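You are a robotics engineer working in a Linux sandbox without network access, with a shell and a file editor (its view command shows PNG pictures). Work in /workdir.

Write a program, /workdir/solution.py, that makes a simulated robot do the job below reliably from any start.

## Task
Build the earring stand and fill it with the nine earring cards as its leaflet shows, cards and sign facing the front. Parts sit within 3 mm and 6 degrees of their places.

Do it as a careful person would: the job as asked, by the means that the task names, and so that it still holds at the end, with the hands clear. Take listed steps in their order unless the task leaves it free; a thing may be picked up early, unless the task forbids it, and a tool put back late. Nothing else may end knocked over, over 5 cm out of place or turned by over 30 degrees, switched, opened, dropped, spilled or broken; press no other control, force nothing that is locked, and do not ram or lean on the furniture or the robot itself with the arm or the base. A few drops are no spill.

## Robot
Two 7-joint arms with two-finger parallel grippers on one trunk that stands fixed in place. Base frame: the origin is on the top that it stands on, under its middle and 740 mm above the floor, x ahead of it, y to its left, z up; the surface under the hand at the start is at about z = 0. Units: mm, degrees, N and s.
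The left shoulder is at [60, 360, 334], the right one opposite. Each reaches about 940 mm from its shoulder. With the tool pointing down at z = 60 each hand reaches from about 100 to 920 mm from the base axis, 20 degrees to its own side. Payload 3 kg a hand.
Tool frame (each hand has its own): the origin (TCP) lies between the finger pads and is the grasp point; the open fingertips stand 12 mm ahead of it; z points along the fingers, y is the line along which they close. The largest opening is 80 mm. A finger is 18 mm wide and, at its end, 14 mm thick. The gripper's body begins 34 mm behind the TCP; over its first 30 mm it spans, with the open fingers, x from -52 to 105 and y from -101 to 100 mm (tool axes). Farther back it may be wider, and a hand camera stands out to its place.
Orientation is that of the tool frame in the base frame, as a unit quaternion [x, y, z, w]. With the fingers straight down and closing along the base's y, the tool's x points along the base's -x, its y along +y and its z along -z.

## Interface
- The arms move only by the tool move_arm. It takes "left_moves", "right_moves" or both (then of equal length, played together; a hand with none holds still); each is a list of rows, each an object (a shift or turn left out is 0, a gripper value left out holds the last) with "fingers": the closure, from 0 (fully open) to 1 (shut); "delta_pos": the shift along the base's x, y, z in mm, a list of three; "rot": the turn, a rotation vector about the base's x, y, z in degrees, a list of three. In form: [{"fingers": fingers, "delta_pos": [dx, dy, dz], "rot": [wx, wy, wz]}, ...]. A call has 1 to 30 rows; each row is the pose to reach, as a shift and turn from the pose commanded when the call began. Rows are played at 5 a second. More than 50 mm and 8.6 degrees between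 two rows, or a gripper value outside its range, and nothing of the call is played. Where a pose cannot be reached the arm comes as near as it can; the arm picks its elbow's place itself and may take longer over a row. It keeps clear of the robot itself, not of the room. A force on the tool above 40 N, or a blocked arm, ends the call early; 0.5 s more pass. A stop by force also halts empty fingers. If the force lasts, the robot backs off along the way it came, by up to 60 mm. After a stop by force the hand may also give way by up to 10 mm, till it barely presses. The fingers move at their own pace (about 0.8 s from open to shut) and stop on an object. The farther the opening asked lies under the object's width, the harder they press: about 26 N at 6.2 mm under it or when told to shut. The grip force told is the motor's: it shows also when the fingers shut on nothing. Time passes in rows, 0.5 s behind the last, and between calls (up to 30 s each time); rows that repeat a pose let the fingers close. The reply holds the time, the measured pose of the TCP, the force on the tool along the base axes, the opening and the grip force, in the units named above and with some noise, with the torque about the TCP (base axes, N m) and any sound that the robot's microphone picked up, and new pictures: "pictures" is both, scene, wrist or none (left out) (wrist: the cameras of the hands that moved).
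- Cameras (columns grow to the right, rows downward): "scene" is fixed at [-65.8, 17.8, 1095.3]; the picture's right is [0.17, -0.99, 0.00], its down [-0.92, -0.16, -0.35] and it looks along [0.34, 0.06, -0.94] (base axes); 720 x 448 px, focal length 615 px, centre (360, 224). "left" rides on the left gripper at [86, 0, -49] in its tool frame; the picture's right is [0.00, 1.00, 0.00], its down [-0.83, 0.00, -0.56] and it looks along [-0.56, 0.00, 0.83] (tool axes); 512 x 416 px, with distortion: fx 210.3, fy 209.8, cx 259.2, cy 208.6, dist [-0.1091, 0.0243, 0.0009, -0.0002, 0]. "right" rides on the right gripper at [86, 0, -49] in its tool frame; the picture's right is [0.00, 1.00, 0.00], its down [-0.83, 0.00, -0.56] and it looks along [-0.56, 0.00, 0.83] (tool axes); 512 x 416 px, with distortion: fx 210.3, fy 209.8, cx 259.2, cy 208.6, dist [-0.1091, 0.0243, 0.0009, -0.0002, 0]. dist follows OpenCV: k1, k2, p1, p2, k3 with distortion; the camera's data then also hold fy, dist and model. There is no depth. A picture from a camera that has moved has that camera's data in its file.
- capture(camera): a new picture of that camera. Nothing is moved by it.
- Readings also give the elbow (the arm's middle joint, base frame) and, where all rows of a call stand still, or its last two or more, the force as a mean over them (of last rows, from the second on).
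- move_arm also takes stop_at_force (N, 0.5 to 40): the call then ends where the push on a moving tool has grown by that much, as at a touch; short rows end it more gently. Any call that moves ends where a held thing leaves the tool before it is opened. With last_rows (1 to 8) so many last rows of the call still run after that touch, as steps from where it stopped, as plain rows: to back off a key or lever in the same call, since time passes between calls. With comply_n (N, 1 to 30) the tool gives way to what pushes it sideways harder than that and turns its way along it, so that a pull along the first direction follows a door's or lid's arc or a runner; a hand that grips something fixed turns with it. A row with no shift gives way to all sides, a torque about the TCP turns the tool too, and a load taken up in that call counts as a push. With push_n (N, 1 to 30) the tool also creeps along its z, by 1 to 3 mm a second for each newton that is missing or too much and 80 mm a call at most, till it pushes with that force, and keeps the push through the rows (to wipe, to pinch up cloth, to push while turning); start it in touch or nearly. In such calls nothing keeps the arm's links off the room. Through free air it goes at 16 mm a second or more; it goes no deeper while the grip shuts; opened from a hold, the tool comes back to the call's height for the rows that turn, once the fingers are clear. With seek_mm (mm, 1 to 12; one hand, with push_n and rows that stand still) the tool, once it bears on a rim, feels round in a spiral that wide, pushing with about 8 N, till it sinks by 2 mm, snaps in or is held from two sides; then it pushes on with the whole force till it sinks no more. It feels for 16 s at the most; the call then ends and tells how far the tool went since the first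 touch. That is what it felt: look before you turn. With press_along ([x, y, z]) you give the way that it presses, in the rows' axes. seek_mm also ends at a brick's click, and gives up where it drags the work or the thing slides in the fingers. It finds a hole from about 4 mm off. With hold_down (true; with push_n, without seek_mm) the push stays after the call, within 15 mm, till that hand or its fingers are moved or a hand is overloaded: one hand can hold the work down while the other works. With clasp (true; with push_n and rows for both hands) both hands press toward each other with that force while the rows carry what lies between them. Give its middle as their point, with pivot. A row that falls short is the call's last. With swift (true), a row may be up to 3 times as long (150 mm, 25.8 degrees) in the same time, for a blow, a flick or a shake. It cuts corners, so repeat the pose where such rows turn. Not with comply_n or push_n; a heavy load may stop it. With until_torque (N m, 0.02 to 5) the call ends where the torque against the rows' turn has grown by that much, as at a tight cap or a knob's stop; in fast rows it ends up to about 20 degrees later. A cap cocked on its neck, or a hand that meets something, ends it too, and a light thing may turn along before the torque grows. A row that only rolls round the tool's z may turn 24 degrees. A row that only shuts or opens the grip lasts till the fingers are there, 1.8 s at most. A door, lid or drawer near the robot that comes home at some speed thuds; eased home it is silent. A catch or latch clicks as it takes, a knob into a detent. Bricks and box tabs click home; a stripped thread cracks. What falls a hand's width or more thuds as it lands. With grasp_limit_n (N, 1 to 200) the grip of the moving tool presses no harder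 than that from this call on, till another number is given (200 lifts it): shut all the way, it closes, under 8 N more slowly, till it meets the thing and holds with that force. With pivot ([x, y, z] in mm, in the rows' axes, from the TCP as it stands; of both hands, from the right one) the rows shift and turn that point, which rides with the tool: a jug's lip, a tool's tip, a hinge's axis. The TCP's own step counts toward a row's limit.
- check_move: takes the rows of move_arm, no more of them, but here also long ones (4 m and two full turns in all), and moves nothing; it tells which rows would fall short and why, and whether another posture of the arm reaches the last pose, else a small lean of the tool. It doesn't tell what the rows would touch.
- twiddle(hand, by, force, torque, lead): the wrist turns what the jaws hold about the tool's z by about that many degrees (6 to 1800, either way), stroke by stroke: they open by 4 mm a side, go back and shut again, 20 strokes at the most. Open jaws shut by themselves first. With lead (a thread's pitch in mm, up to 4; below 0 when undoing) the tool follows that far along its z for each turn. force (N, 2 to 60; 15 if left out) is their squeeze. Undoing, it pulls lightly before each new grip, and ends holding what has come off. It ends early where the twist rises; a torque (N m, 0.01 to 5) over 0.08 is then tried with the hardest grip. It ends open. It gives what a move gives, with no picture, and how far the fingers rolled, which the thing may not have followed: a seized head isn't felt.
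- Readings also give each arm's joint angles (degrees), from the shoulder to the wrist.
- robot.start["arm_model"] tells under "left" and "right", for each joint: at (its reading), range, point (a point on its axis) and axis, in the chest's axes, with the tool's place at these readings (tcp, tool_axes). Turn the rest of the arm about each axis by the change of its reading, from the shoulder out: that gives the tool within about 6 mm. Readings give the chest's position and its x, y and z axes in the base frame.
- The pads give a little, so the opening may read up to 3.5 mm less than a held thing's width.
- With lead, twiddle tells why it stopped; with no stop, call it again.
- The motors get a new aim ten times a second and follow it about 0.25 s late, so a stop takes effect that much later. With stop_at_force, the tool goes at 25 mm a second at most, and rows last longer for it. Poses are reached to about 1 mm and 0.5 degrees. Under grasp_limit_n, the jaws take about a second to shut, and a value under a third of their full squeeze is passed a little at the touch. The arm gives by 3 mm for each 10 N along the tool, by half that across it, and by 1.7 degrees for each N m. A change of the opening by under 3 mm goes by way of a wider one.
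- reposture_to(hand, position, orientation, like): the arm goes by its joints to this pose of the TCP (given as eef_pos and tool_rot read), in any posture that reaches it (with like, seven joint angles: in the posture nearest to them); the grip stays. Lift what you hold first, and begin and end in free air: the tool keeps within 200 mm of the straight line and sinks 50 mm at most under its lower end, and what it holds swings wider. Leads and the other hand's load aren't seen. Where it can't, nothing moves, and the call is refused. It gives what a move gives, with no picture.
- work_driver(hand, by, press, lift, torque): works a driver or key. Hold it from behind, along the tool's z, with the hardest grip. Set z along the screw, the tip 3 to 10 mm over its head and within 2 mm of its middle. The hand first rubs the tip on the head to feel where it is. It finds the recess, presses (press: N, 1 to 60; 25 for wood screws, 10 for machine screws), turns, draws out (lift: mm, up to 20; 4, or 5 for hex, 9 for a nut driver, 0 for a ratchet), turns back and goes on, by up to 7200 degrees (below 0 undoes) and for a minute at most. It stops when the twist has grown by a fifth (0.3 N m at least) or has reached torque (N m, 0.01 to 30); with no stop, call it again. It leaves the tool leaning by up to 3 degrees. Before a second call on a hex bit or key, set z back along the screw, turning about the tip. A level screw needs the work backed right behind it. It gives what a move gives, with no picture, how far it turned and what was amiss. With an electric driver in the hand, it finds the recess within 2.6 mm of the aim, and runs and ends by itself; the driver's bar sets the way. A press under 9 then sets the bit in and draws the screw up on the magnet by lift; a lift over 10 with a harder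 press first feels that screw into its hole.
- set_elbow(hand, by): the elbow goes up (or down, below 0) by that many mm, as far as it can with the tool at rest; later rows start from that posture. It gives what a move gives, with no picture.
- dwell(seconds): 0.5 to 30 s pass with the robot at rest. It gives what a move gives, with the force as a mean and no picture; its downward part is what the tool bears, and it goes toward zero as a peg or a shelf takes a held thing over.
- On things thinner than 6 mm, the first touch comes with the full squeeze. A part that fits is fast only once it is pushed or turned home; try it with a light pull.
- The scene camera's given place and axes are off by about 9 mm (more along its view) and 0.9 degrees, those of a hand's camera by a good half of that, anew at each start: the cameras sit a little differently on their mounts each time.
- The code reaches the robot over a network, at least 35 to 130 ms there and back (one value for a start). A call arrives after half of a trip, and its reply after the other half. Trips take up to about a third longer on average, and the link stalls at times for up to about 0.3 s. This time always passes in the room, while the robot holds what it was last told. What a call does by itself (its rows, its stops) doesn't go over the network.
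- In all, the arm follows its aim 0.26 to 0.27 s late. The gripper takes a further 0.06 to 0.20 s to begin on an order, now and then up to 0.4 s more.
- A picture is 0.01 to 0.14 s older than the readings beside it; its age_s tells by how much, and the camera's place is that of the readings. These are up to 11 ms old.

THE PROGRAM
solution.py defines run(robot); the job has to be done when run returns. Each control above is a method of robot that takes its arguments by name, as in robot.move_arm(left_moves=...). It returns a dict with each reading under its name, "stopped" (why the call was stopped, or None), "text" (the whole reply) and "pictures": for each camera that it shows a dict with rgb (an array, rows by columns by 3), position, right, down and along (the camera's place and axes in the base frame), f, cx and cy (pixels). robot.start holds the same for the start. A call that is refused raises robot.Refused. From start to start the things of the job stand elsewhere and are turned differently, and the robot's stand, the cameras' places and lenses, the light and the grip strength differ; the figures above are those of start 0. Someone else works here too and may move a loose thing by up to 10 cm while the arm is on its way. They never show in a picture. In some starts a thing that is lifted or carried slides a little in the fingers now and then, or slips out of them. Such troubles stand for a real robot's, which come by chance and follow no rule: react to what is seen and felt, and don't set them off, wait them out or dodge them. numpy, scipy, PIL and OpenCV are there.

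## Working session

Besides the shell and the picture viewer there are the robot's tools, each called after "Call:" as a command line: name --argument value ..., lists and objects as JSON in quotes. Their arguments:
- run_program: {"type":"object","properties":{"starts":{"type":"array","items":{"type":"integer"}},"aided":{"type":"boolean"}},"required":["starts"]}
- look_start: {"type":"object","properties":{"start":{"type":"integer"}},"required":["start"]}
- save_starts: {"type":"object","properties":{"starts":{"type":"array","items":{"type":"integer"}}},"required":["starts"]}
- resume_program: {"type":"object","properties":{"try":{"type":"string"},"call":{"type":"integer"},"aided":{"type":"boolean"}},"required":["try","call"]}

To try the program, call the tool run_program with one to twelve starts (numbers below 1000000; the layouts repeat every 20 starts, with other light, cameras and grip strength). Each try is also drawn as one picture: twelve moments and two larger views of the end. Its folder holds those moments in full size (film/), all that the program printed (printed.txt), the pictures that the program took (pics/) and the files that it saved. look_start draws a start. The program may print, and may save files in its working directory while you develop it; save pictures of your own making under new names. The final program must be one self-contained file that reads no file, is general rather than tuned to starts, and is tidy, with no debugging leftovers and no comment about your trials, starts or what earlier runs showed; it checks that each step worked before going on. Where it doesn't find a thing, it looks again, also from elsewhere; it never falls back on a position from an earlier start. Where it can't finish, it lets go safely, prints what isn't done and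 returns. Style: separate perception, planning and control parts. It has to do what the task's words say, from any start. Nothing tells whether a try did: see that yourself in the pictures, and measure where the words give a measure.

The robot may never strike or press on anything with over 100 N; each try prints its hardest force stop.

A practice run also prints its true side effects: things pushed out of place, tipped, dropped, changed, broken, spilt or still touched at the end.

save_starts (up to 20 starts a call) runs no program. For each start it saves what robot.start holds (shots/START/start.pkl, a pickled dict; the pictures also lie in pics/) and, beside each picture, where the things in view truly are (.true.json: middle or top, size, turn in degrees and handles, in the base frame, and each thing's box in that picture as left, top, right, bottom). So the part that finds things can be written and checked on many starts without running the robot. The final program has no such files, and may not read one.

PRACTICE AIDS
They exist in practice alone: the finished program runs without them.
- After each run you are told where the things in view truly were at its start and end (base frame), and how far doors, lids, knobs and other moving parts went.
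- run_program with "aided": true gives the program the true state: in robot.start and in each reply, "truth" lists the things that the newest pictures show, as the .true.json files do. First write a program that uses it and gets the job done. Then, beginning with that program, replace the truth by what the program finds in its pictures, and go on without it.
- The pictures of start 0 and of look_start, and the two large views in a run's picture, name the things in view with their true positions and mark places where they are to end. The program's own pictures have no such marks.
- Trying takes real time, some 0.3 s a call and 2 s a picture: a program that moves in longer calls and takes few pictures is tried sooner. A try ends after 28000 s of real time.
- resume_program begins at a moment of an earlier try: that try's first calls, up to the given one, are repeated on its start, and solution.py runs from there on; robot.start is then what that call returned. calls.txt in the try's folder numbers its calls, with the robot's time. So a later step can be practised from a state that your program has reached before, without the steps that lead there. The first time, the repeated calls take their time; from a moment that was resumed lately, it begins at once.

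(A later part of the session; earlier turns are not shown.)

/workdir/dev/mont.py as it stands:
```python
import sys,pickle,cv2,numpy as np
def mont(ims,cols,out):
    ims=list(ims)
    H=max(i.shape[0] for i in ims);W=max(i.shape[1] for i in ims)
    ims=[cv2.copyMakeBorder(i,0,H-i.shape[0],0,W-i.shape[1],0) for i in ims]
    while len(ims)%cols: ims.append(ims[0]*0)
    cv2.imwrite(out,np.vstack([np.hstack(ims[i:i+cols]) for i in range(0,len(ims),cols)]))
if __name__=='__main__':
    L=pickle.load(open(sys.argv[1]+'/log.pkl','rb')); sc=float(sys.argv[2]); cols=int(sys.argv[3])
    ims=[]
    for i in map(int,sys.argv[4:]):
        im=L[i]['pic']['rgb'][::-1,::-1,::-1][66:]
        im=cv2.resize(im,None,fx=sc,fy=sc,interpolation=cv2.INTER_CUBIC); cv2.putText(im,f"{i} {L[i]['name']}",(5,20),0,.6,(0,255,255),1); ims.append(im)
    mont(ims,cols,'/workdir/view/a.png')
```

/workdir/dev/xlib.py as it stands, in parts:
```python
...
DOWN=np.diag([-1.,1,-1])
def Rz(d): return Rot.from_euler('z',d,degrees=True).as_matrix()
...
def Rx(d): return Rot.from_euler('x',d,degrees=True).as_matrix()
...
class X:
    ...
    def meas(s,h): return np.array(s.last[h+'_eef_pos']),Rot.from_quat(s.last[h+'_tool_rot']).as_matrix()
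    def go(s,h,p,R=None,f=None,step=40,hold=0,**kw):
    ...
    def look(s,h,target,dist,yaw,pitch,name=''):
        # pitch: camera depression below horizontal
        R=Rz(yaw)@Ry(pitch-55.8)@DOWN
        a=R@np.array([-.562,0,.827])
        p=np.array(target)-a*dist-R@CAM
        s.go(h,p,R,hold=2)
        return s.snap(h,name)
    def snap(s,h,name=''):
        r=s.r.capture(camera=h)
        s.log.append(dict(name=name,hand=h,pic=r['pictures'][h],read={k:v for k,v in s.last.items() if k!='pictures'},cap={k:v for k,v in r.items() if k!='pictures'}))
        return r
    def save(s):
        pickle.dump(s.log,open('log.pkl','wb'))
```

View /workdir/view/a.png

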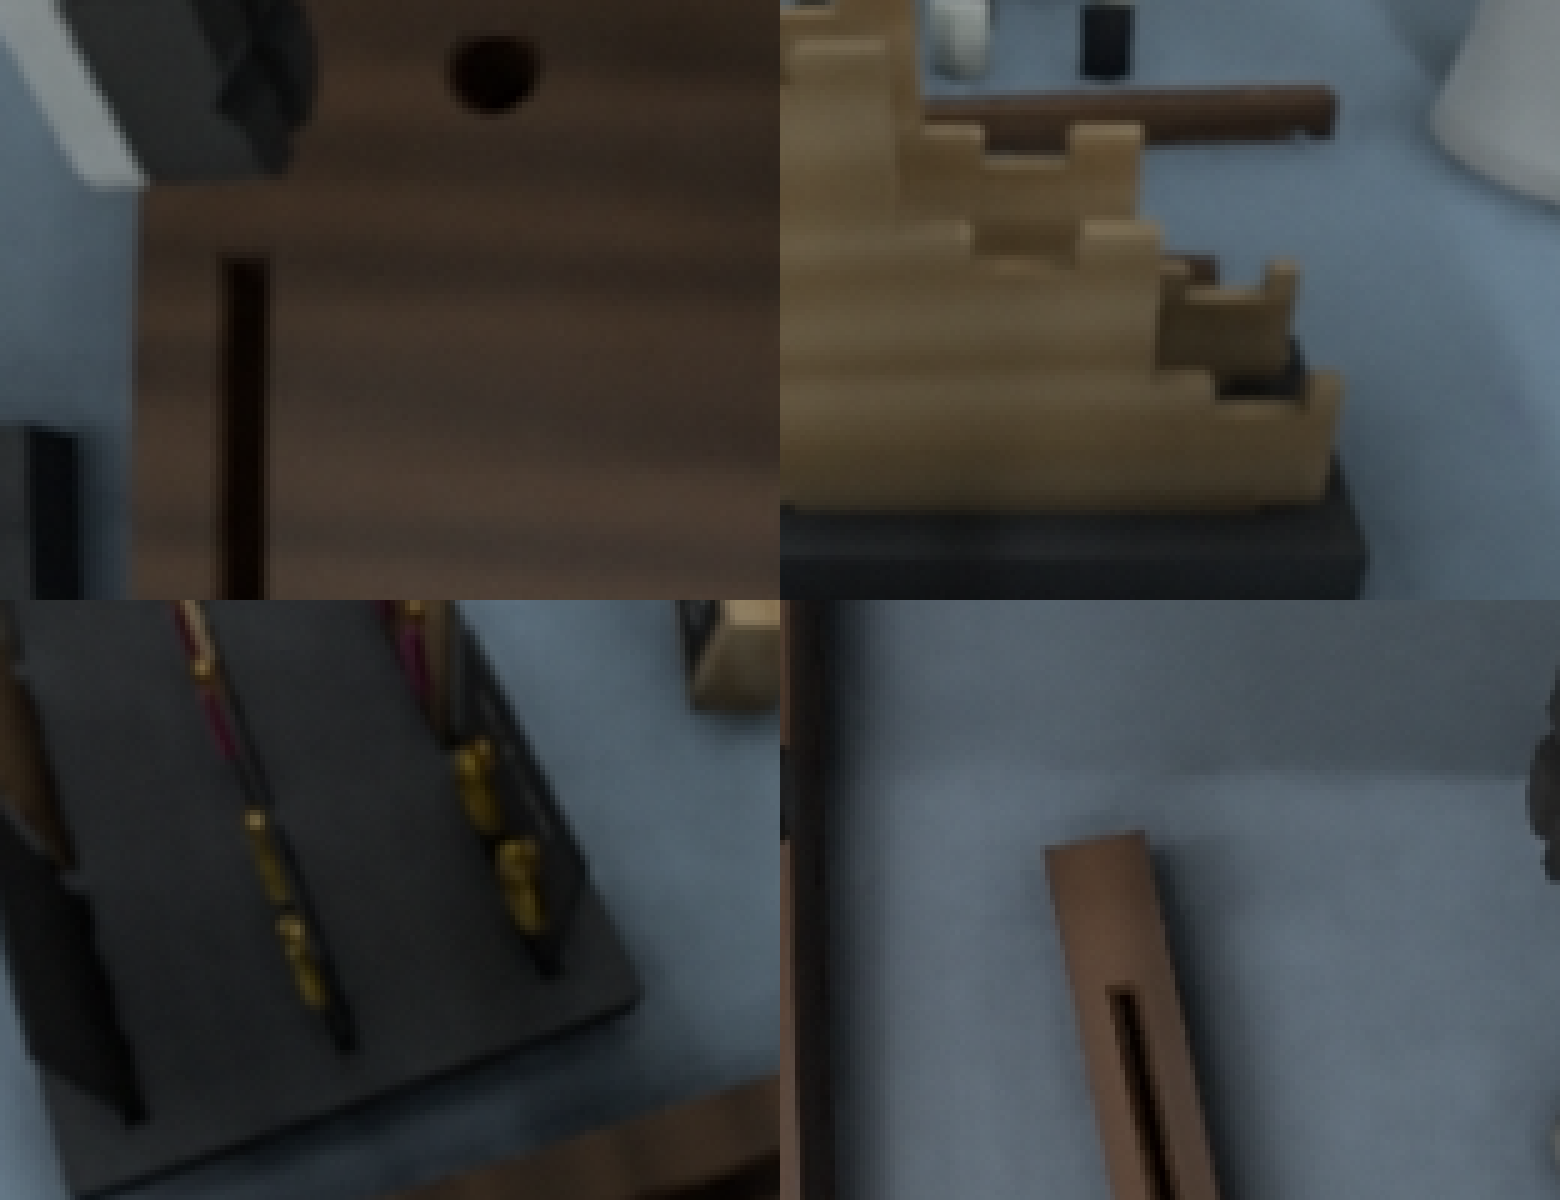

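```bash
cd /workdir; cat > dev/cal0.py <<'E'
import pickle,cv2,numpy as np,sys
from scipy.spatial.transform import Rotation as Rot
from scipy.optimize import least_squares
from scipy.ndimage import map_coordinates
np.set_printoptions(suppress=True,precision=3,linewidth=200)
def T(p,R):
    M=np.eye(4);M[:3,:3]=R;M[:3,3]=p;return M
def D(v): return T(v[:3],Rot.from_rotvec(v[3:6],degrees=True).as_matrix())
NOM=T([86,0,-49.3],Rot.from_euler('xyz',[-34.23,0,90],degrees=True).as_matrix())
def camT(e,mode):
    p=e['pic'];h=e['hand'];C=Rot.from_matrix(np.array([p['right'],p['down'],p['along']]).T).as_matrix()
    if mode=='cam': return T(p['position'],C)
    if mode=='eef': return T(e['read'][h+'_eef_pos'],Rot.from_quat(e['read'][h+'_tool_rot']).as_matrix())@NOM
    if mode=='mix': return T(e['read'][h+'_eef_pos'],C@NOM[:3,:3].T)@NOM
def proj(p,C,X):
    Y=(X-C[:3,3])@C[:3,:3];x=Y[:,0]/Y[:,2];y=Y[:,1]/Y[:,2];k1,k2,p1,p2,_=p['dist'];r=x*x+y*y;g=1+k1*r+k2*r*r
    return np.stack([(x*g+2*p1*x*y+p2*(r+2*x*x))*p['f']+p['cx'],(y*g+p1*(r+2*y*y)+2*p2*x*y)*p['fy']+p['cy']],1)
def base_pts(d):
    x0,x1,w,h,sy,sw,s0,s1,hx,hy,hr=d
    P=[];U=[]
    def rect(a,b,c,e,n,m):
        c4=np.array([[a,c,h],[b,c,h],[b,e,h],[a,e,h]])
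        for i in range(4):
            k=(n,m)[i%2];t=((np.arange(k)+1)/(k+1))[:,None];P.append(c4[i]+(c4[(i+1)%4]-c4[i])*t);u=c4[(i+1)%4]-c4[i];U.append(np.tile(u/np.linalg.norm(u),(k,1)))
    rect(x0,x1,-w,w,30,40)
    for s in(-1,1):
        rect(s0,s1,s*sy-sw,s*sy+sw,25,1)
        a=np.arange(16)*np.pi/8;P.append(np.stack([hx+hr*np.cos(a),s*hy+hr*np.sin(a),a*0+h],1));U.append(np.stack([-np.sin(a),np.cos(a),a*0],1))
    return np.vstack(P),np.vstack(U)
def search(im,uv,n,R):
    s=np.arange(-R-1,R+1.01,.5);t=np.stack([-n[:,1],n[:,0]],1);pr=0
    for o in(-1,0,1):
        q=(uv[:,None]+n[:,None]*s[None,:,None]+o*t[:,None]).astype('f');pr=pr+cv2.remap(im,q[...,0],q[...,1],cv2.INTER_CUBIC)/3
    g=np.linalg.norm(pr[:,2:]-pr[:,:-2],axis=2);s=s[1:-1];k=g[:,1:-1].argmax(1)+1;i=np.arange(len(k));a,b,c=g[i,k-1],g[i,k],g[i,k+1]
    return s[k]+.25*(a-c)/np.minimum(a-2*b+c,-1e-6),(b>4)&(b>=a)&(b>=c)
if __name__=='__main__':
  L=pickle.load(open('runs/006_start0/log.pkl','rb'))
  V=[L[i] for i in (0,1,2,3,4,5,6,7,8,16,17,27,28,29)]
  for mode in ('cam','eef','mix'):
    x=np.r_[np.zeros(12),320,93,0,0, -88,88,117,20,100,4,-60,46,73,60,7, 0,0,0,0]
    def model(x,e,n=None):
        P,U=base_pts(x[16:27]);B=D([x[12],x[13],0,0,0,x[14]]);C=camT(e,mode)@D(x[:6] if e['hand']=='left' else x[6:12])
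        W=P@B[:3,:3].T+B[:3,3];uv=proj(e['pic'],C,W)+x[27:29]
        return uv,W,U@B[:3,:3].T,C
    for it,R in enumerate((14,14,12,10,8,6,4,3,3,2,2)):
        M=[]
        for e in V:
            uv,W,U,C=model(x,e);t=proj(e['pic'],C,W+U*.1)+x[27:29]-uv;t/=np.linalg.norm(t,axis=1)[:,None];n=np.stack([-t[:,1],t[:,0]],1)
            d,ok=search(e['pic']['rgb'].astype('f'),uv,n,R)
            ok&=(uv[:,0]>8)&(uv[:,0]<504)&(uv[:,1]>8)&((uv[:,1]<250)|((uv[:,1]<330)&(abs(uv[:,0]-262)<60)))
            if R>6: ok[140:]=False
            if R<5:
                out=np.cross(U,[0,0,1]);ok[:140]&=(np.sum(out*(C[:3,3]-W),1)<0)[:140]
            M.append((uv+n*d[:,None],n,ok))
        x0=x.copy()
        def res(x,split=False):
            r=[(np.sum((model(x,e)[0]-q)*n,1)+x[29+(e['hand']=='right')])[ok] for e,(q,n,ok) in zip(V,M)]
            if split: return r
            return np.concatenate(r+[x[:12]/np.tile([10,10,10,1,1,1],2)*.3,[x[16]+x[17]],(x-x0)[15:]*(.05 if R<5 else 3 if R>6 else .5),x[27:]*(10 if R>3 else .1)])
        x=least_squares(res,x,loss='cauchy',f_scale=R/6).x
    print(mode,x[:6],x[6:12],x[12:15],'\n',x[16:27],x[27:]);print([ (len(r),round(float(1.48*np.median(abs(r))),2)) for r in res(x,True)])
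    np.save(f'dev/cal_{mode}.npy',x)
E
time python3 dev/cal0.py
```

```text
cam [-2.739 -1.672 -0.051  0.052  0.302 -0.115] [ 16.123   4.857 -27.846  -0.568  -2.549   0.331] [329.5    95.814   0.016] 
 [-85.113  85.112 109.57   25.66  104.469   5.13  -61.734  45.07   75.031  59.968  10.751] [ 0.071 -0.434  0.059 -0.695]
[(195, 0.24), (133, 0.46), (145, 0.52), (58, 0.86), (161, 0.32), (122, 0.43), (126, 0.43), (145, 0.32), (195, 0.19), (68, 0.23), (76, 0.22), (127, 0.23), (40, 0.22), (145, 0.62)]
eef [-2.85  -2.555  0.324 -0.136  0.24   0.008] [ 14.317   5.867 -26.744  -0.348  -2.415   0.416] [329.934  95.02   -0.05 ] 
 [-84.75   84.75  108.394  25.27  104.329   4.074 -61.727  45.294  75.686  60.1     9.697] [-0.238 -0.293  0.29  -0.042]
[(186, 0.25), (145, 0.42), (151, 0.35), (35, 3.53), (163, 0.23), (133, 0.12), (128, 0.33), (161, 0.35), (191, 0.29), (69, 0.29), (76, 0.15), (127, 0.21), (39, 0.28), (147, 0.97)]
mix [-2.81  -2.434  0.37  -0.056  0.284 -0.075] [ 15.703   4.206 -27.107  -0.539  -2.562   0.294] [329.982  95.11   -0.048] 
 [-85.114  85.114 108.72   25.359 104.268   4.466 -61.996  45.434  75.57   60.109  10.211] [ 0.001 -0.594 -0.127 -0.385]
[(184, 0.18), (145, 0.49), (152, 0.29), (15, 0.4), (160, 0.2), (140, 0.16), (131, 0.28), (159, 0.16), (190, 0.22), (69, 0.24), (75, 0.16), (126, 0.24), (39, 0.22), (149, 0.72)]
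real	1m40.071s
user	2m33.928s
sys	0m0.236s
```

```bash
cd /workdir; cat > dev/ortho.py <<'E'
from cal0 import *
from mont import mont
def ortho(e,C,O,a,b,ra,rb,s=4,gain=1.5,grid=10):
    A,B=np.meshgrid(np.arange(ra[0],ra[1],1/s),np.arange(rb[1],rb[0],-1/s))
    X=np.array(O)+A.reshape(-1,1)*a+B.reshape(-1,1)*b
    uv=proj(e['pic'],C,X).reshape(A.shape+(2,)).astype('f')
    im=cv2.remap(np.ascontiguousarray(e['pic']['rgb'][...,::-1]),uv[...,0],uv[...,1],cv2.INTER_CUBIC)
    im=np.clip(im*gain,0,255).astype('u1')
    for u in range(int(np.ceil(ra[0]/grid))*grid,int(ra[1]),grid):
        if u%20==0: cv2.putText(im,str(u),(int((u-ra[0])*s)-8,12),0,.4,(0,255,255))
        for v in range(int(np.ceil(rb[0]/grid))*grid,int(rb[1]),grid):
            cv2.circle(im,(int((u-ra[0])*s),int((rb[1]-v)*s)),1,(0,255,0),-1)
            if v%20==0: cv2.putText(im,str(v),(2,int((rb[1]-v)*s)+4),0,.4,(0,255,255))
    return im
E
export OMP_NUM_THREADS=1; cd dev; python3 - <<'E'
from ortho import *
L=pickle.load(open('../runs/006_start0/log.pkl','rb'))
mont([ortho(L[i],camT(L[i],'mix'),[320,93,20],np.array([0,1,0]),np.array([1,0,0]),(-140,140),(-110,110),2.7) for i in (0,1,2,27)],2,'../view/a.png')
E
```

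```text
(no output)
```

View /workdir/view/a.png

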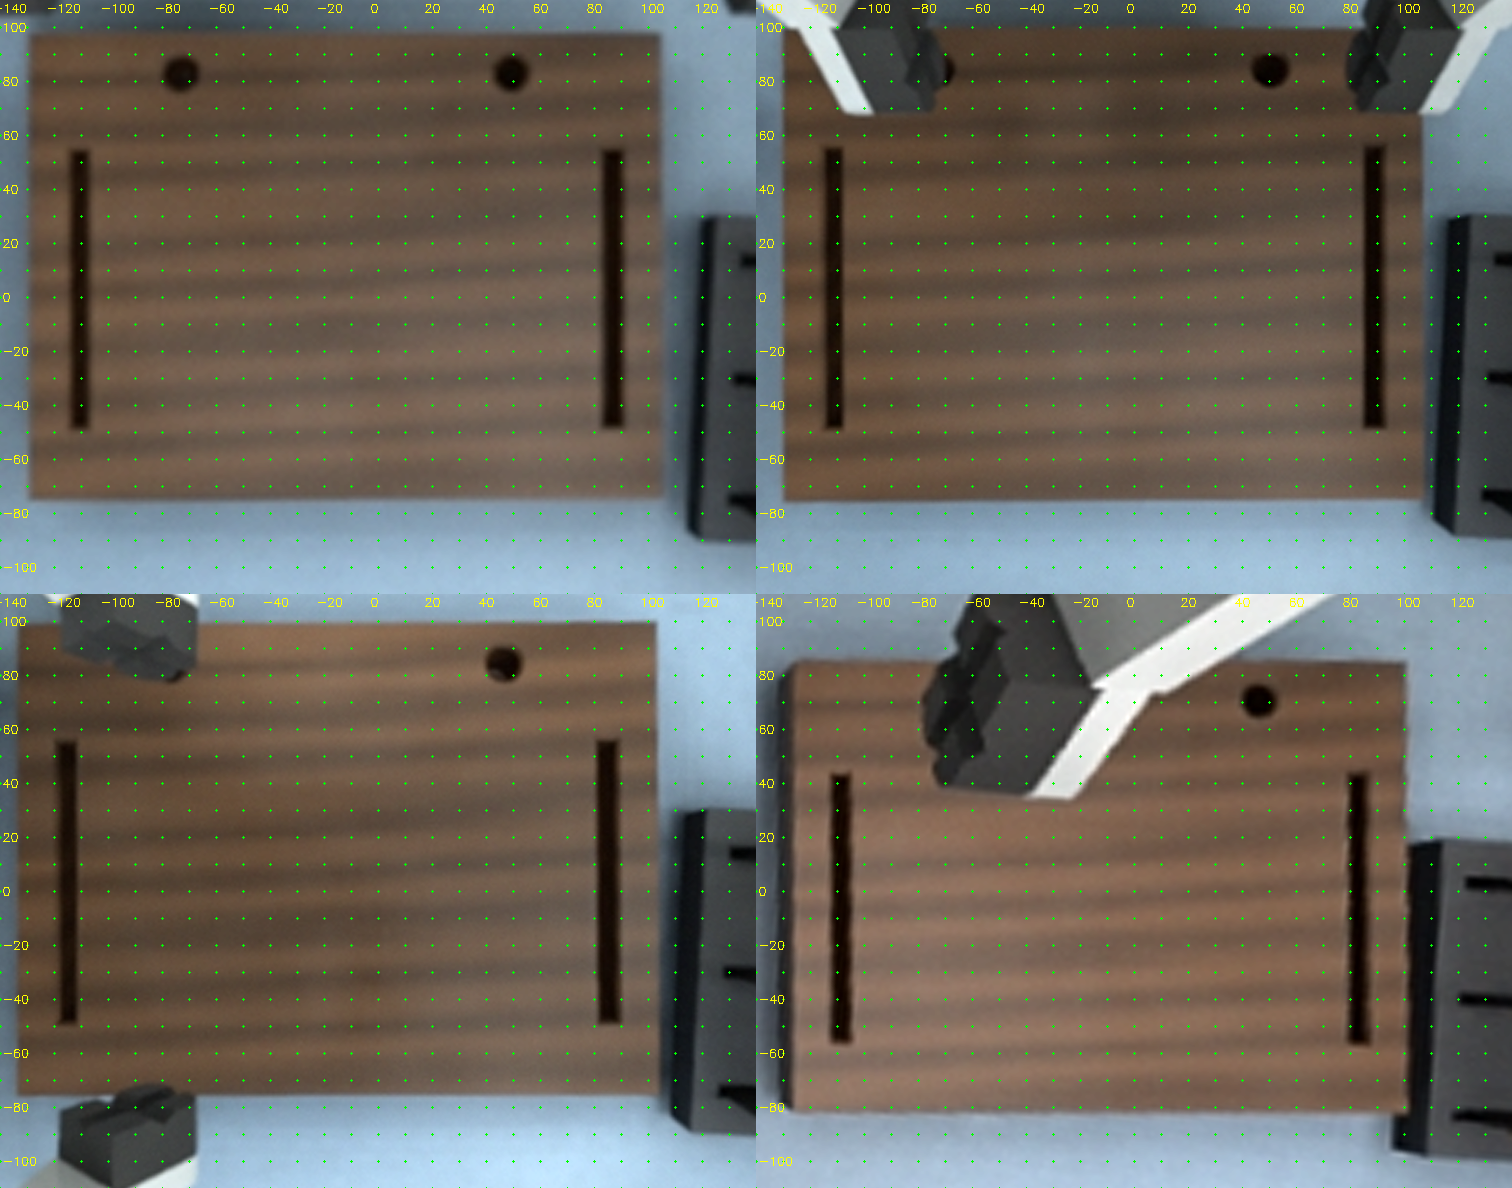

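```bash
cd /workdir; export OMP_NUM_THREADS=1 OPENBLAS_NUM_THREADS=1; sed -i 's/x=np.r_\[np.zeros(12),320,93,0,0, -88,88,117,20,100,4,-60,46,73,60,7, 0,0,0,0\]/x=np.r_[np.zeros(6),0,8,0,0,0,0,330,78,0,0, -85,85,115,22,97,3.6,-58,43,70,60,6.5, 0,0,0,0]/; s/(14,14,12,10,8,6,4,3,3,2,2)/(7,4,3,3,2,2)/' dev/cal0.py; time python3 dev/cal0.py
```

```text
cam [-2.938 -1.604 -0.174  0.031  0.314 -0.12 ] [-3.104  5.898 -8.328 -0.265  0.045 -0.229] [329.525  79.905   0.001] 
 [-85.217  85.217 115.403  25.804  96.875   3.443 -59.37   42.264  69.76   59.867   6.208] [-0.112 -0.318 -0.107  0.037]
[(253, 0.18), (205, 0.41), (172, 0.58), (62, 0.33), (227, 0.27), (197, 0.31), (169, 0.43), (215, 0.21), (255, 0.29), (68, 0.37), (126, 0.23), (146, 0.19), (58, 0.2), (150, 0.55)]
eef [-3.06  -2.143  0.331  0.009  0.27  -0.012] [-3.539  5.1   -8.616 -0.277 -0.002  0.078] [329.971  79.945  -0.014] 
 [-85.121  85.121 115.265  25.178  97.002   3.459 -59.306  42.138  69.705  59.964   6.212] [-0.335 -0.473 -0.053  0.083]
[(253, 0.3), (205, 0.42), (170, 0.41), (62, 0.5), (228, 0.38), (195, 0.32), (167, 0.37), (218, 0.31), (255, 0.43), (68, 0.27), (126, 0.26), (146, 0.14), (58, 0.18), (149, 0.43)]
mix [-2.639 -2.102  0.339 -0.018  0.333 -0.101] [-3.217  5.671 -8.088 -0.196  0.147 -0.094] [330.003  80.004  -0.031] 
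 [-85.127  85.127 115.318  25.152  96.974   3.436 -59.285  42.191  69.739  59.95    6.186] [ 0.382 -0.465 -0.052  0.085]
[(253, 0.19), (205, 0.6), (171, 0.3), (62, 0.39), (227, 0.31), (197, 0.26), (169, 0.37), (219, 0.41), (255, 0.33), (68, 0.3), (126, 0.21), (146, 0.13), (58, 0.17), (147, 0.52)]
real	0m31.581s
user	0m31.074s
sys	0m0.076s
```

```bash
cd /workdir; export OMP_NUM_THREADS=1 OPENBLAS_NUM_THREADS=1; cd dev; cat > cal1.py <<'E'
from cal0 import *
L=pickle.load(open('../runs/006_start0/log.pkl','rb'))
V=[L[i] for i in (0,1,2,4,5,6,7,8)]
for mode in ('cam','mix'):
  x=np.load(f'cal_{mode}.npy')
  def model(x,e,d=np.zeros(6),intr=np.zeros(3)):
    P,U=base_pts(x[16:27]);B=D([x[12],x[13],0,0,0,x[14]]);C=camT(e,mode)@D(x[:6])
    C[:3,3]+=d[:3];C[:3,:3]=D(d)[:3,:3]@C[:3,:3]
    p=dict(e['pic']);p['f']+=intr[0];p['fy']+=intr[1];p['dist']=p['dist']+[intr[2],0,0,0,0]
    W=P@B[:3,:3].T+B[:3,3];uv=proj(p,C,W)+x[27:29]
    return uv,W,U@B[:3,:3].T,C
  M=[]
  for e in V:
    uv,W,U,C=model(x,e);t=proj(e['pic'],C,W+U*.1)+x[27:29]-uv;t/=np.linalg.norm(t,axis=1)[:,None];n=np.stack([-t[:,1],t[:,0]],1)
    d,ok=search(e['pic']['rgb'].astype('f'),uv,n,2)
    ok&=(uv[:,0]>8)&(uv[:,0]<504)&(uv[:,1]>8)&((uv[:,1]<270)|((uv[:,1]<330)&(abs(uv[:,0]-262)<60)))
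    out=np.cross(U,[0,0,1]);ok[:140]&=(np.sum(out*(C[:3,3]-W),1)<0)[:140]
    q=uv+n*d[:,None];M.append((q,n,ok))
    f=lambda d:np.r_[(np.sum((model(x,e,d)[0]-q)*n,1)+x[29])[ok],d[3:]*3]
    r=least_squares(f,np.zeros(6),loss='cauchy',f_scale=.3)
    print(mode,r.x,round(1.48*np.median(abs(r.fun)),3), camT(e,'cam')[:3,3]-camT(e,'mix')[:3,3],e['pic']['age_s'])
  def g(y):
    return np.concatenate([(np.sum((model(y[:31],e,intr=y[31:])[0]-q)*n,1)+y[29])[ok] for e,(q,n,ok) in zip(V,M)]+[(y[:31]-x)*.05])
  r=least_squares(g,np.r_[x,0,0,0],loss='cauchy',f_scale=.3);print(r.x,1.48*np.median(abs(r.fun)))
E
python3 cal1.py
```

```text
cam [ 0.023 -0.413 -0.061  0.07  -0.022 -0.018] 0.167 [-0.564 -0.297  0.446] 0.026
cam [-0.297 -0.113 -0.052  0.026  0.002 -0.009] 0.219 [-0.766 -0.563  0.294] 0.034
cam [-0.551  0.538 -0.301 -0.056 -0.068  0.017] 0.177 [-0.189 -0.125  0.19 ] 0.05
cam [ 0.266 -0.115  0.093  0.024  0.074  0.008] 0.235 [-0.432  0.115  0.13 ] 0.031
cam [ 0.314 -0.004 -0.042  0.006  0.053  0.032] 0.199 [-0.848 -0.402  0.266] 0.038
cam [-0.847 -0.003 -0.154  0.071 -0.08  -0.005] 0.242 [-0.427 -0.319  0.318] 0.044
cam [-0.023  0.108 -0.076 -0.042 -0.034 -0.045] 0.205 [-0.762  0.101  0.111] 0.052
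cam [-0.035 -0.085  0.103  0.041 -0.033 -0.003] 0.223 [-0.447 -0.049  0.116] 0.049
[ -3.049  -1.909   0.112   0.031   0.413  -0.276  -3.104   5.898  -8.328  -0.265   0.045  -0.229 329.608  79.902   0.183  -0.    -85.112  85.224 115.348  25.556  96.757   3.425 -59.431  42.301
  69.754  59.805   6.272   0.169  -0.573  -0.137   0.037   0.168   0.36   -0.001] 0.28155377029656903
mix [ 0.026 -0.226  0.295  0.054 -0.01  -0.021] 0.165 [-0.564 -0.297  0.446] 0.026
mix [-0.348 -0.33   0.08  -0.001  0.011 -0.003] 0.232 [-0.766 -0.563  0.294] 0.034
mix [-0.079  0.444 -0.248 -0.078 -0.05   0.018] 0.191 [-0.189 -0.125  0.19 ] 0.05
mix [ 0.207  0.195  0.01  -0.029  0.042  0.002] 0.215 [-0.432  0.115  0.13 ] 0.031
mix [-0.113 -0.217  0.098  0.046  0.005  0.056] 0.186 [-0.848 -0.402  0.266] 0.038
mix [-0.833 -0.084  0.104  0.058 -0.029  0.031] 0.218 [-0.427 -0.319  0.318] 0.044
mix [ 0.026  0.434 -0.124 -0.083  0.011 -0.042] 0.242 [-0.762  0.101  0.111] 0.052
mix [ 0.077  0.256  0.099 -0.012 -0.005 -0.004] 0.217 [-0.447 -0.049  0.116] 0.049
[ -3.001  -3.09    1.869  -0.035   0.353  -0.093  -3.217   5.671  -8.088  -0.196   0.147  -0.094 329.804  80.419  -0.019   0.    -84.238  84.441 114.24   23.732  95.912   3.361 -58.775  41.868
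  69.158  59.365   6.209  -0.051  -1.078  -0.088   0.085   1.816   2.058  -0.001] 0.2663770069868332
```

```bash
cd /workdir; cat dev/xlib.py - > solution.py <<'E'
import time
def run(robot):
    x=X(robot); t0=time.time()
    def fine(h,p,R,**k):
        p=np.array(p,float)
        x.go(h,p,R,hold=1,**k)
        for i in range(2):
            mp,mR=x.meas(h)
            x.go(h,x.p[h]+p-mp,R@mR.T@x.R[h]); print('   fine',(x.meas(h)[0]-p).round(2))
    def pick(h,p,yaw,op,name):
        p=np.array(p,float);R=Rz(yaw)@DOWN
        x.go(h,[p[0],p[1],max(p[2]+60,x.p[h][2])],R,f=1-op/80)
        x.go(h,p+[0,0,35],R,hold=1); x.snap(h,name+' pre')
        fine(h,p,R,step=10)
        x.go(h,x.p[h],f=1,hold=2); print(x.last[h+'_grasp_force']); x.snap(h,name+' grip')
        q=x.p[h].copy(),x.R[h].copy()
        x.go(h,x.p[h]+[0,0,30],step=5)
        x.go(h,[p[0],p[1],370],R)
        return q
    def put(h,q,op):
        x.go(h,[q[0][0],q[0][1],370],q[1]); x.go(h,q[0]+[0,0,30],q[1]); x.go(h,q[0],q[1],step=4,stop_at_force=6); x.go(h,x.p[h],f=1-op/80,hold=2); x.go(h,[q[0][0],q[0][1],370])
    try:
        x.go('left',[420,330,330],Rz(-90)@DOWN)
        x.look('left',[430,0,290],190,-90,8,'')
        x.go('left',x.p['left']+[0,60,0])
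        x.go('right',[420,-300,350],DOWN)
        q=pick('right',[287,-339,15],11,45,'rail') if 0 else pick('right',[391,-254,14.5],2,36,'rail')
        x.go('right',[430,-10,290],DOWN); x.snap('left','rail'); x.snap('right','rail')
        x.go('right',[520,20,290],DOWN); x.snap('left','rail')
        x.go('right',[430,-10,290],Rx(50)@DOWN); x.snap('left','rail')
        put('right',q,36)
        q=pick('right',[285+30*np.cos(.087),-141+30*np.sin(.087),113],5,26,'cheek')
        x.go('right',[430,10,370],DOWN); x.go('right',[430,10,330],DOWN); x.snap('left','cheek'); x.snap('right','cheek')
        x.go('right',[430,0,340],Rx(35)@DOWN); x.snap('left','cheek')
        x.go('right',[430,-10,370],Rz(80)@DOWN); x.snap('left','cheek')
        put('right',q,26)
        q=pick('right',[385,-132,200],5,30,'post')
        x.go('right',[385,-132,450],DOWN)
        x.go('right',[430,-20,450],DOWN);x.go('right',[430,-20,420],Rx(25)@DOWN); x.snap('left','post'); x.snap('right','post')
        x.go('right',[430,-20,450],DOWN);x.go('right',[385,-132,450],DOWN)
        put('right',q,30)
        x.go('left',[420,400,330],DOWN)
        x.look('right',[430,100,350],250,90,8,'')
        q=pick('left',[428,361,26],-107,45,'sign')
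        x.go('left',[430,100,350],Rz(-180)@DOWN); x.snap('right','sign'); x.snap('left','sign')
        x.go('left',[430,90,350],Rx(-60)@Rz(-180)@DOWN); x.snap('right','sign')
        x.go('left',[430,200,350],Rz(-150)@DOWN)
        put('left',q,45)
        q=pick('left',[328+2.5,254,71],-87,22,'card')
        x.go('left',[430,110,380],Rz(-87)@DOWN); x.snap('right','card'); x.snap('left','card')
        x.go('left',[430,80,380],Rz(0)@DOWN); x.snap('right','card')
        x.go('left',[430,200,380],Rz(-40)@DOWN)
        put('left',q,22)
    finally:
        x.save(); print('real',time.time()-t0)
E
```

```text
(no output)
```

Call:
run_program --starts '[0]' --aided true

```text
start 0: the program ran to its end; ended at 158 s after 117 calls; force stops 0; side effects: none; picture: runs/007_start0/film.png
truly, at the start (base frame, mm): stepped cheek middle [282.0, -97.0, 66.0], turned -85.0 degrees; sign post middle [381.0, -88.0, 112.0], turned -85.0 degrees; stepped cheek middle [285.0, -141.0, 66.0], turned -85.0 degrees; sign post middle [385.0, -132.0, 112.0], turned -85.0 degrees; slotted rail middle [346.0, -209.0, 10.0], turned -1.0 degrees; slotted rail middle [391.0, -254.0, 10.0], turned 2.0 degrees; slotted rail middle [287.0, -339.0, 10.0], turned 11.0 degrees; earring sign middle [428.0, 361.0, 18.0], turned -107.0 degrees; pink drop earring card middle [235.0, 308.0, 38.0], turned -87.0 degrees; daisy earring card middle [231.0, 367.0, 38.0], turned -87.0 degrees; pink drop earring card middle [280.0, 311.0, 38.0], turned -87.0 degrees; daisy earring card middle [276.0, 370.0, 38.0], turned -87.0 degrees; yellow hoop earring card middle [238.0, 249.0, 38.0], turned -87.0 degrees; daisy earring card middle [321.0, 372.0, 38.0], turned -87.0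 degrees; yellow hoop earring card middle [283.0, 252.0, 38.0], turned -87.0 degrees; pink drop earring card middle [324.0, 313.0, 38.0], turned -87.0 degrees
truly, at the end (base frame, mm): stepped cheek middle [282.0, -97.0, 66.0], turned -85.0 degrees; sign post middle [381.0, -89.0, 112.0], turned -85.0 degrees; stepped cheek middle [285.0, -141.0, 66.0], turned -85.0 degrees; sign post middle [385.0, -132.0, 112.0], turned -85.0 degrees; slotted rail middle [346.0, -209.0, 10.0], turned -1.0 degrees; slotted rail middle [392.0, -254.0, 10.0], turned 2.0 degrees; slotted rail middle [287.0, -339.0, 10.0], turned 11.0 degrees; earring sign middle [429.0, 361.0, 18.0], turned -107.0 degrees; pink drop earring card middle [234.0, 308.0, 38.0], turned -87.0 degrees; daisy earring card middle [231.0, 367.0, 38.0], turned -87.0 degrees; pink drop earring card middle [279.0, 311.0, 38.0], turned -87.0 degrees; daisy earring card middle [276.0, 370.0, 38.0], turned -87.0 degrees; yellow hoop earring card middle [237.0, 249.0, 38.0], turned -87.0 degrees; daisy earring card middle [321.0, 372.0, 38.0], turned -87.0 degrees; yellow hoop earring card middle [282.0, 252.0, 38.0], turned -87.0 degrees; pink drop earring card middle [324.0, 313.0, 38.0], turned -87.0 degrees
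-96.7] None t 138.6
left to [330.5 254.  370. ] err [-1.4  0.4  0.4] [ 0.  0. -0.] F [0.5, -1.0, -0.1] w 1.4 q [-20.5, -60.5, 32.0, 154.0, 27.7, 83.1, -93.9] None t 140.6
left to [430. 110. 380.] err [ 0.2 -1.3  0.4] [ 0.32  0.33 -0.  ] F [-0.2, -0.3, 0.2] w 1.4 q [-31.8, -37.1, 55.2, 129.9, 30.5, 75.9, -78.2] None t 142.2
left to [430.  80. 380.] err [-1.7 -1.7  0.5] [ 0.23 -0.11  0.11] F [0.4, 0.5, 0.0] w 1.4 q [-46.4, -53.3, 63.7, 125.5, 45.8, 86.6, 0.7] None t 145.0
left to [430. 200. 380.] err [-2.5 -0.4  0. ] [-0.18  0.19  0.01] F [0.6, -0.4, -0.5] w 1.4 q [-38.7, -46.8, 49.7, 137.0, 34.7, 79.9, -46.9] None t 146.6
left to [332.8 255.5 370. ] err [-1.8 -1.3 -0.3] [ 0.09 -0.24  0.16] F [0.8, 0.2, 0.5] w 1.4 q [-18.5, -59.2, 30.8, 154.2, 26.4, 81.8, -92.5] None t 148.4
left to [332.8 255.5  98.9] err [-2.9 -1.   1.2] [0.16 0.   0.4 ] F [-0.1, 0.2, 0.8] w 1.4 q [-27.7, -15.6, 63.2, 172.7, 44.5, 20.0, -95.0] None t 150.3
left to [332.8 255.5  68.9] err [-1.1 -1.8  1.5] [0.08 0.08 0.4 ] F [-0.1, 1.3, 5.0] w 1.4 q [-62.8, -2.2, 90.1, 173.6, 18.7, 6.8, -78.1] stopped in row 8 (left hand): the force on the tool changed by as much as was asked; the commanded pose now lies on the row's line, as far along as the tool got t 152.8
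t: 152.8
left_eef_pos: [331.7, 253.7, 70.4]
left_tool_rot: [0.687, 0.727, -0.001, -0.001]
left_wrist_force: [-0.1, 1.3, 5.0]
left_torque: [0.05, 0.04, 0.02]
left_width: 1.4
left_grasp_force: 26.0
left_joint angles: [-62.8, -2.2, 90.1, 173.6, 18.7, 6.8, -78.1]
left_elbow: [128.4, 309.1, 648.7]
right_eef_pos: [429.1, -53.7, 415.5]
right_tool_rot: [-0.647, 0.647, 0.285, 0.286]
right_wrist_force: [-0.6, -0.7, -1.7]
right_torque: [0.03, 0.02, 0.0]
right_width: 30.3
right_grasp_force: 0.1
right_joint angles: [23.2, -25.1, 5.1, 141.3, 57.6, 53.4, -93.9]
right_elbow: [0.9, -379.6, 656.4]
left joints allow a turn about the tool's z of: [130.0, -230.0]
chest position: [-0.1, -0.0, 334.2]
chest axes: [[1.0, 0.0, 0.0001], [0.0, 1.0, 0.0], [-0.0001, 0.0, 1.0]]
stopped in row 8 (left hand): the force on the tool changed by as much as was asked; the commanded pose now lies on the row's line, as far along as the tool got
left to [331.7 253.7  70.4] err [ 0.1 -0.2  0. ] [-0.08 -0.08 -0.16] F [0.5, 0.8, -0.1] w 22.2 q [-62.7, -2.2, 90.0, 173.5, 18.6, 7.0, -78.1] None t 155.0
left to [332.8 255.5 370. ] err [ 0.2 -0.3  0.5] [-0.24 -0.09 -0.16] F [0.0, -0.1, -0.3] w 22.2 q [-18.3, -58.4, 30.4, 153.8, 26.0, 81.6, -92.2] None t 157.9
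real 107.07813501358032
```

```bash
cd /workdir; grep -E -B1 -A1 "fine" runs/007_start0/printed.txt | sed 's/ q \[.*\]//' | cut -c1-150 | head -30;  python3 - <<'E'
import pickle
L=pickle.load(open('runs/007_start0/log.pkl','rb'))
print([(i,e['hand'][0],e['name']) for i,e in enumerate(L)])
E
python3 dev/mont.py runs/007_start0 1 4 $(seq 0 25)
```

```text
right to [ 391.  -253.5   14.7] err [-0.3  0.  -0.3] [-0.23 -0.23  0.12] F [-0.6, -0.4, -0.5] w 35.9 None t 14.2
   fine [-0.3  0.5 -0.1]
right to [ 391.3 -254.    14.8] err [ 0.  -0.7 -0.6] [ 0.12 -0.23  0.07] F [0.3, -0.7, 0.0] w 35.9 None t 15.0
   fine [ 0.3 -0.7 -0.3]
right to [ 391.3 -254.    14.8] err [-0.1 -0.5 -0.7] [ 0.12 -0.23  0.07] F [0.1, 0.6, -0.5] w 17.9 None t 16.6
--
right to [ 314.5 -138.2  112.5] err [0.63 0.79 0.  ] [-0.01  0.23  0.09] F [0.4, -0.2, -0.3] w 25.8 None t 42.0
   fine [ 0.21  0.99 -0.5 ]
right to [ 314.3 -139.2  113. ] err [0.94 0.38 0.4 ] [0.1  0.23 0.02] F [-0.8, 0.1, -0.7] w 25.8 None t 42.8
   fine [ 0.31 -0.41  0.4 ]
right to [ 314.3 -139.2  113. ] err [0.44 0.28 0.3 ] [0.11 0.   0.02] F [0.5, -1.1, -0.3] w 5.7 None t 44.3
--
right to [ 384.6 -131.7  199.5] err [ 0.8 -0.6  1.1] [0.   0.   0.09] F [-0.3, 0.6, -0.1] w 29.7 None t 70.3
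   fine [ 0.4 -0.3  0.6]
right to [ 384.2 -131.4  198.9] err [ 0.1 -0.1  0.4] [0.   0.   0.13] F [-0.3, 0.1, -0.5] w 29.7 None t 71.1
   fine [-0.7  0.5 -0.7]
right to [ 384.2 -131.4  198.9] err [ 0.1 -0.2  0.3] [ 0.   0.  -0.1] F [0.6, 0.5, 0.0] w 11.5 None t 72.4
--
left to [430.2 362.5  26.1] err [-2.6 -1.9 -0.3] [ 0.14 -0.18  0.08] F [1.0, -0.6, 1.0] w 45.1 None t 104.7
   fine [-0.4 -0.4 -0.2]
left to [430.6 362.9  26.3] err [-2.2 -1.9  0.3] [-0.14 -0.39 -0.16] F [0.7, -0.2, -0.2] w 45.1 None t 105.4
   fine [0.4 0.  0.6]
left to [430.6 362.9  26.3] err [-2.2 -1.5  0.3] [-0.23  0.12  0.41] F [-0.1, 1.2, -0.4] w 21.9 None t 107.0
--
left to [332.9 255.4  70. ] err [-2.3 -1.5  2.1] [ 0.08 -0.08  0.16] F [0.1, -0.5, 0.2] w 22.0 None t 134.5
   fine [ 0.1 -0.1  1.1]
left to [332.8 255.5  68.9] err [-1.9 -1.7  1.5] [0.16 0.   0.16] F [-0.1, -0.4, 0.2] w 22.0 None t 135.2
   fine [ 0.4 -0.2 -0.6]
left to [332.8 255.5  68.9] err [-1.9 -1.6  1.5] [0.16 0.   0.16] F [-0.1, -0.5, 0.9] w 1.4 None t 136.8
[(0, 'l', ''), (1, 'r', 'rail pre'), (2, 'r', 'rail grip'), (3, 'l', 'rail'), (4, 'r', 'rail'), (5, 'l', 'rail'), (6, 'l', 'rail'), (7, 'r', 'cheek pre'), (8, 'r', 'cheek grip'), (9, 'l', 'cheek'), (10, 'r', 'cheek'), (11, 'l', 'cheek'), (12, 'l', 'cheek'), (13, 'r', 'post pre'), (14, 'r', 'post grip'), (15, 'l', 'post'), (16, 'r', 'post'), (17, 'r', ''), (18, 'l', 'sign pre'), (19, 'l', 'sign grip'), (20, 'r', 'sign'), (21, 'l', 'sign'), (22, 'r', 'sign'), (23, 'l', 'card pre'), (24, 'l', 'card grip'), (25, 'r', 'card'), (26, 'l', 'card'), (27, 'r', 'card')]
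```

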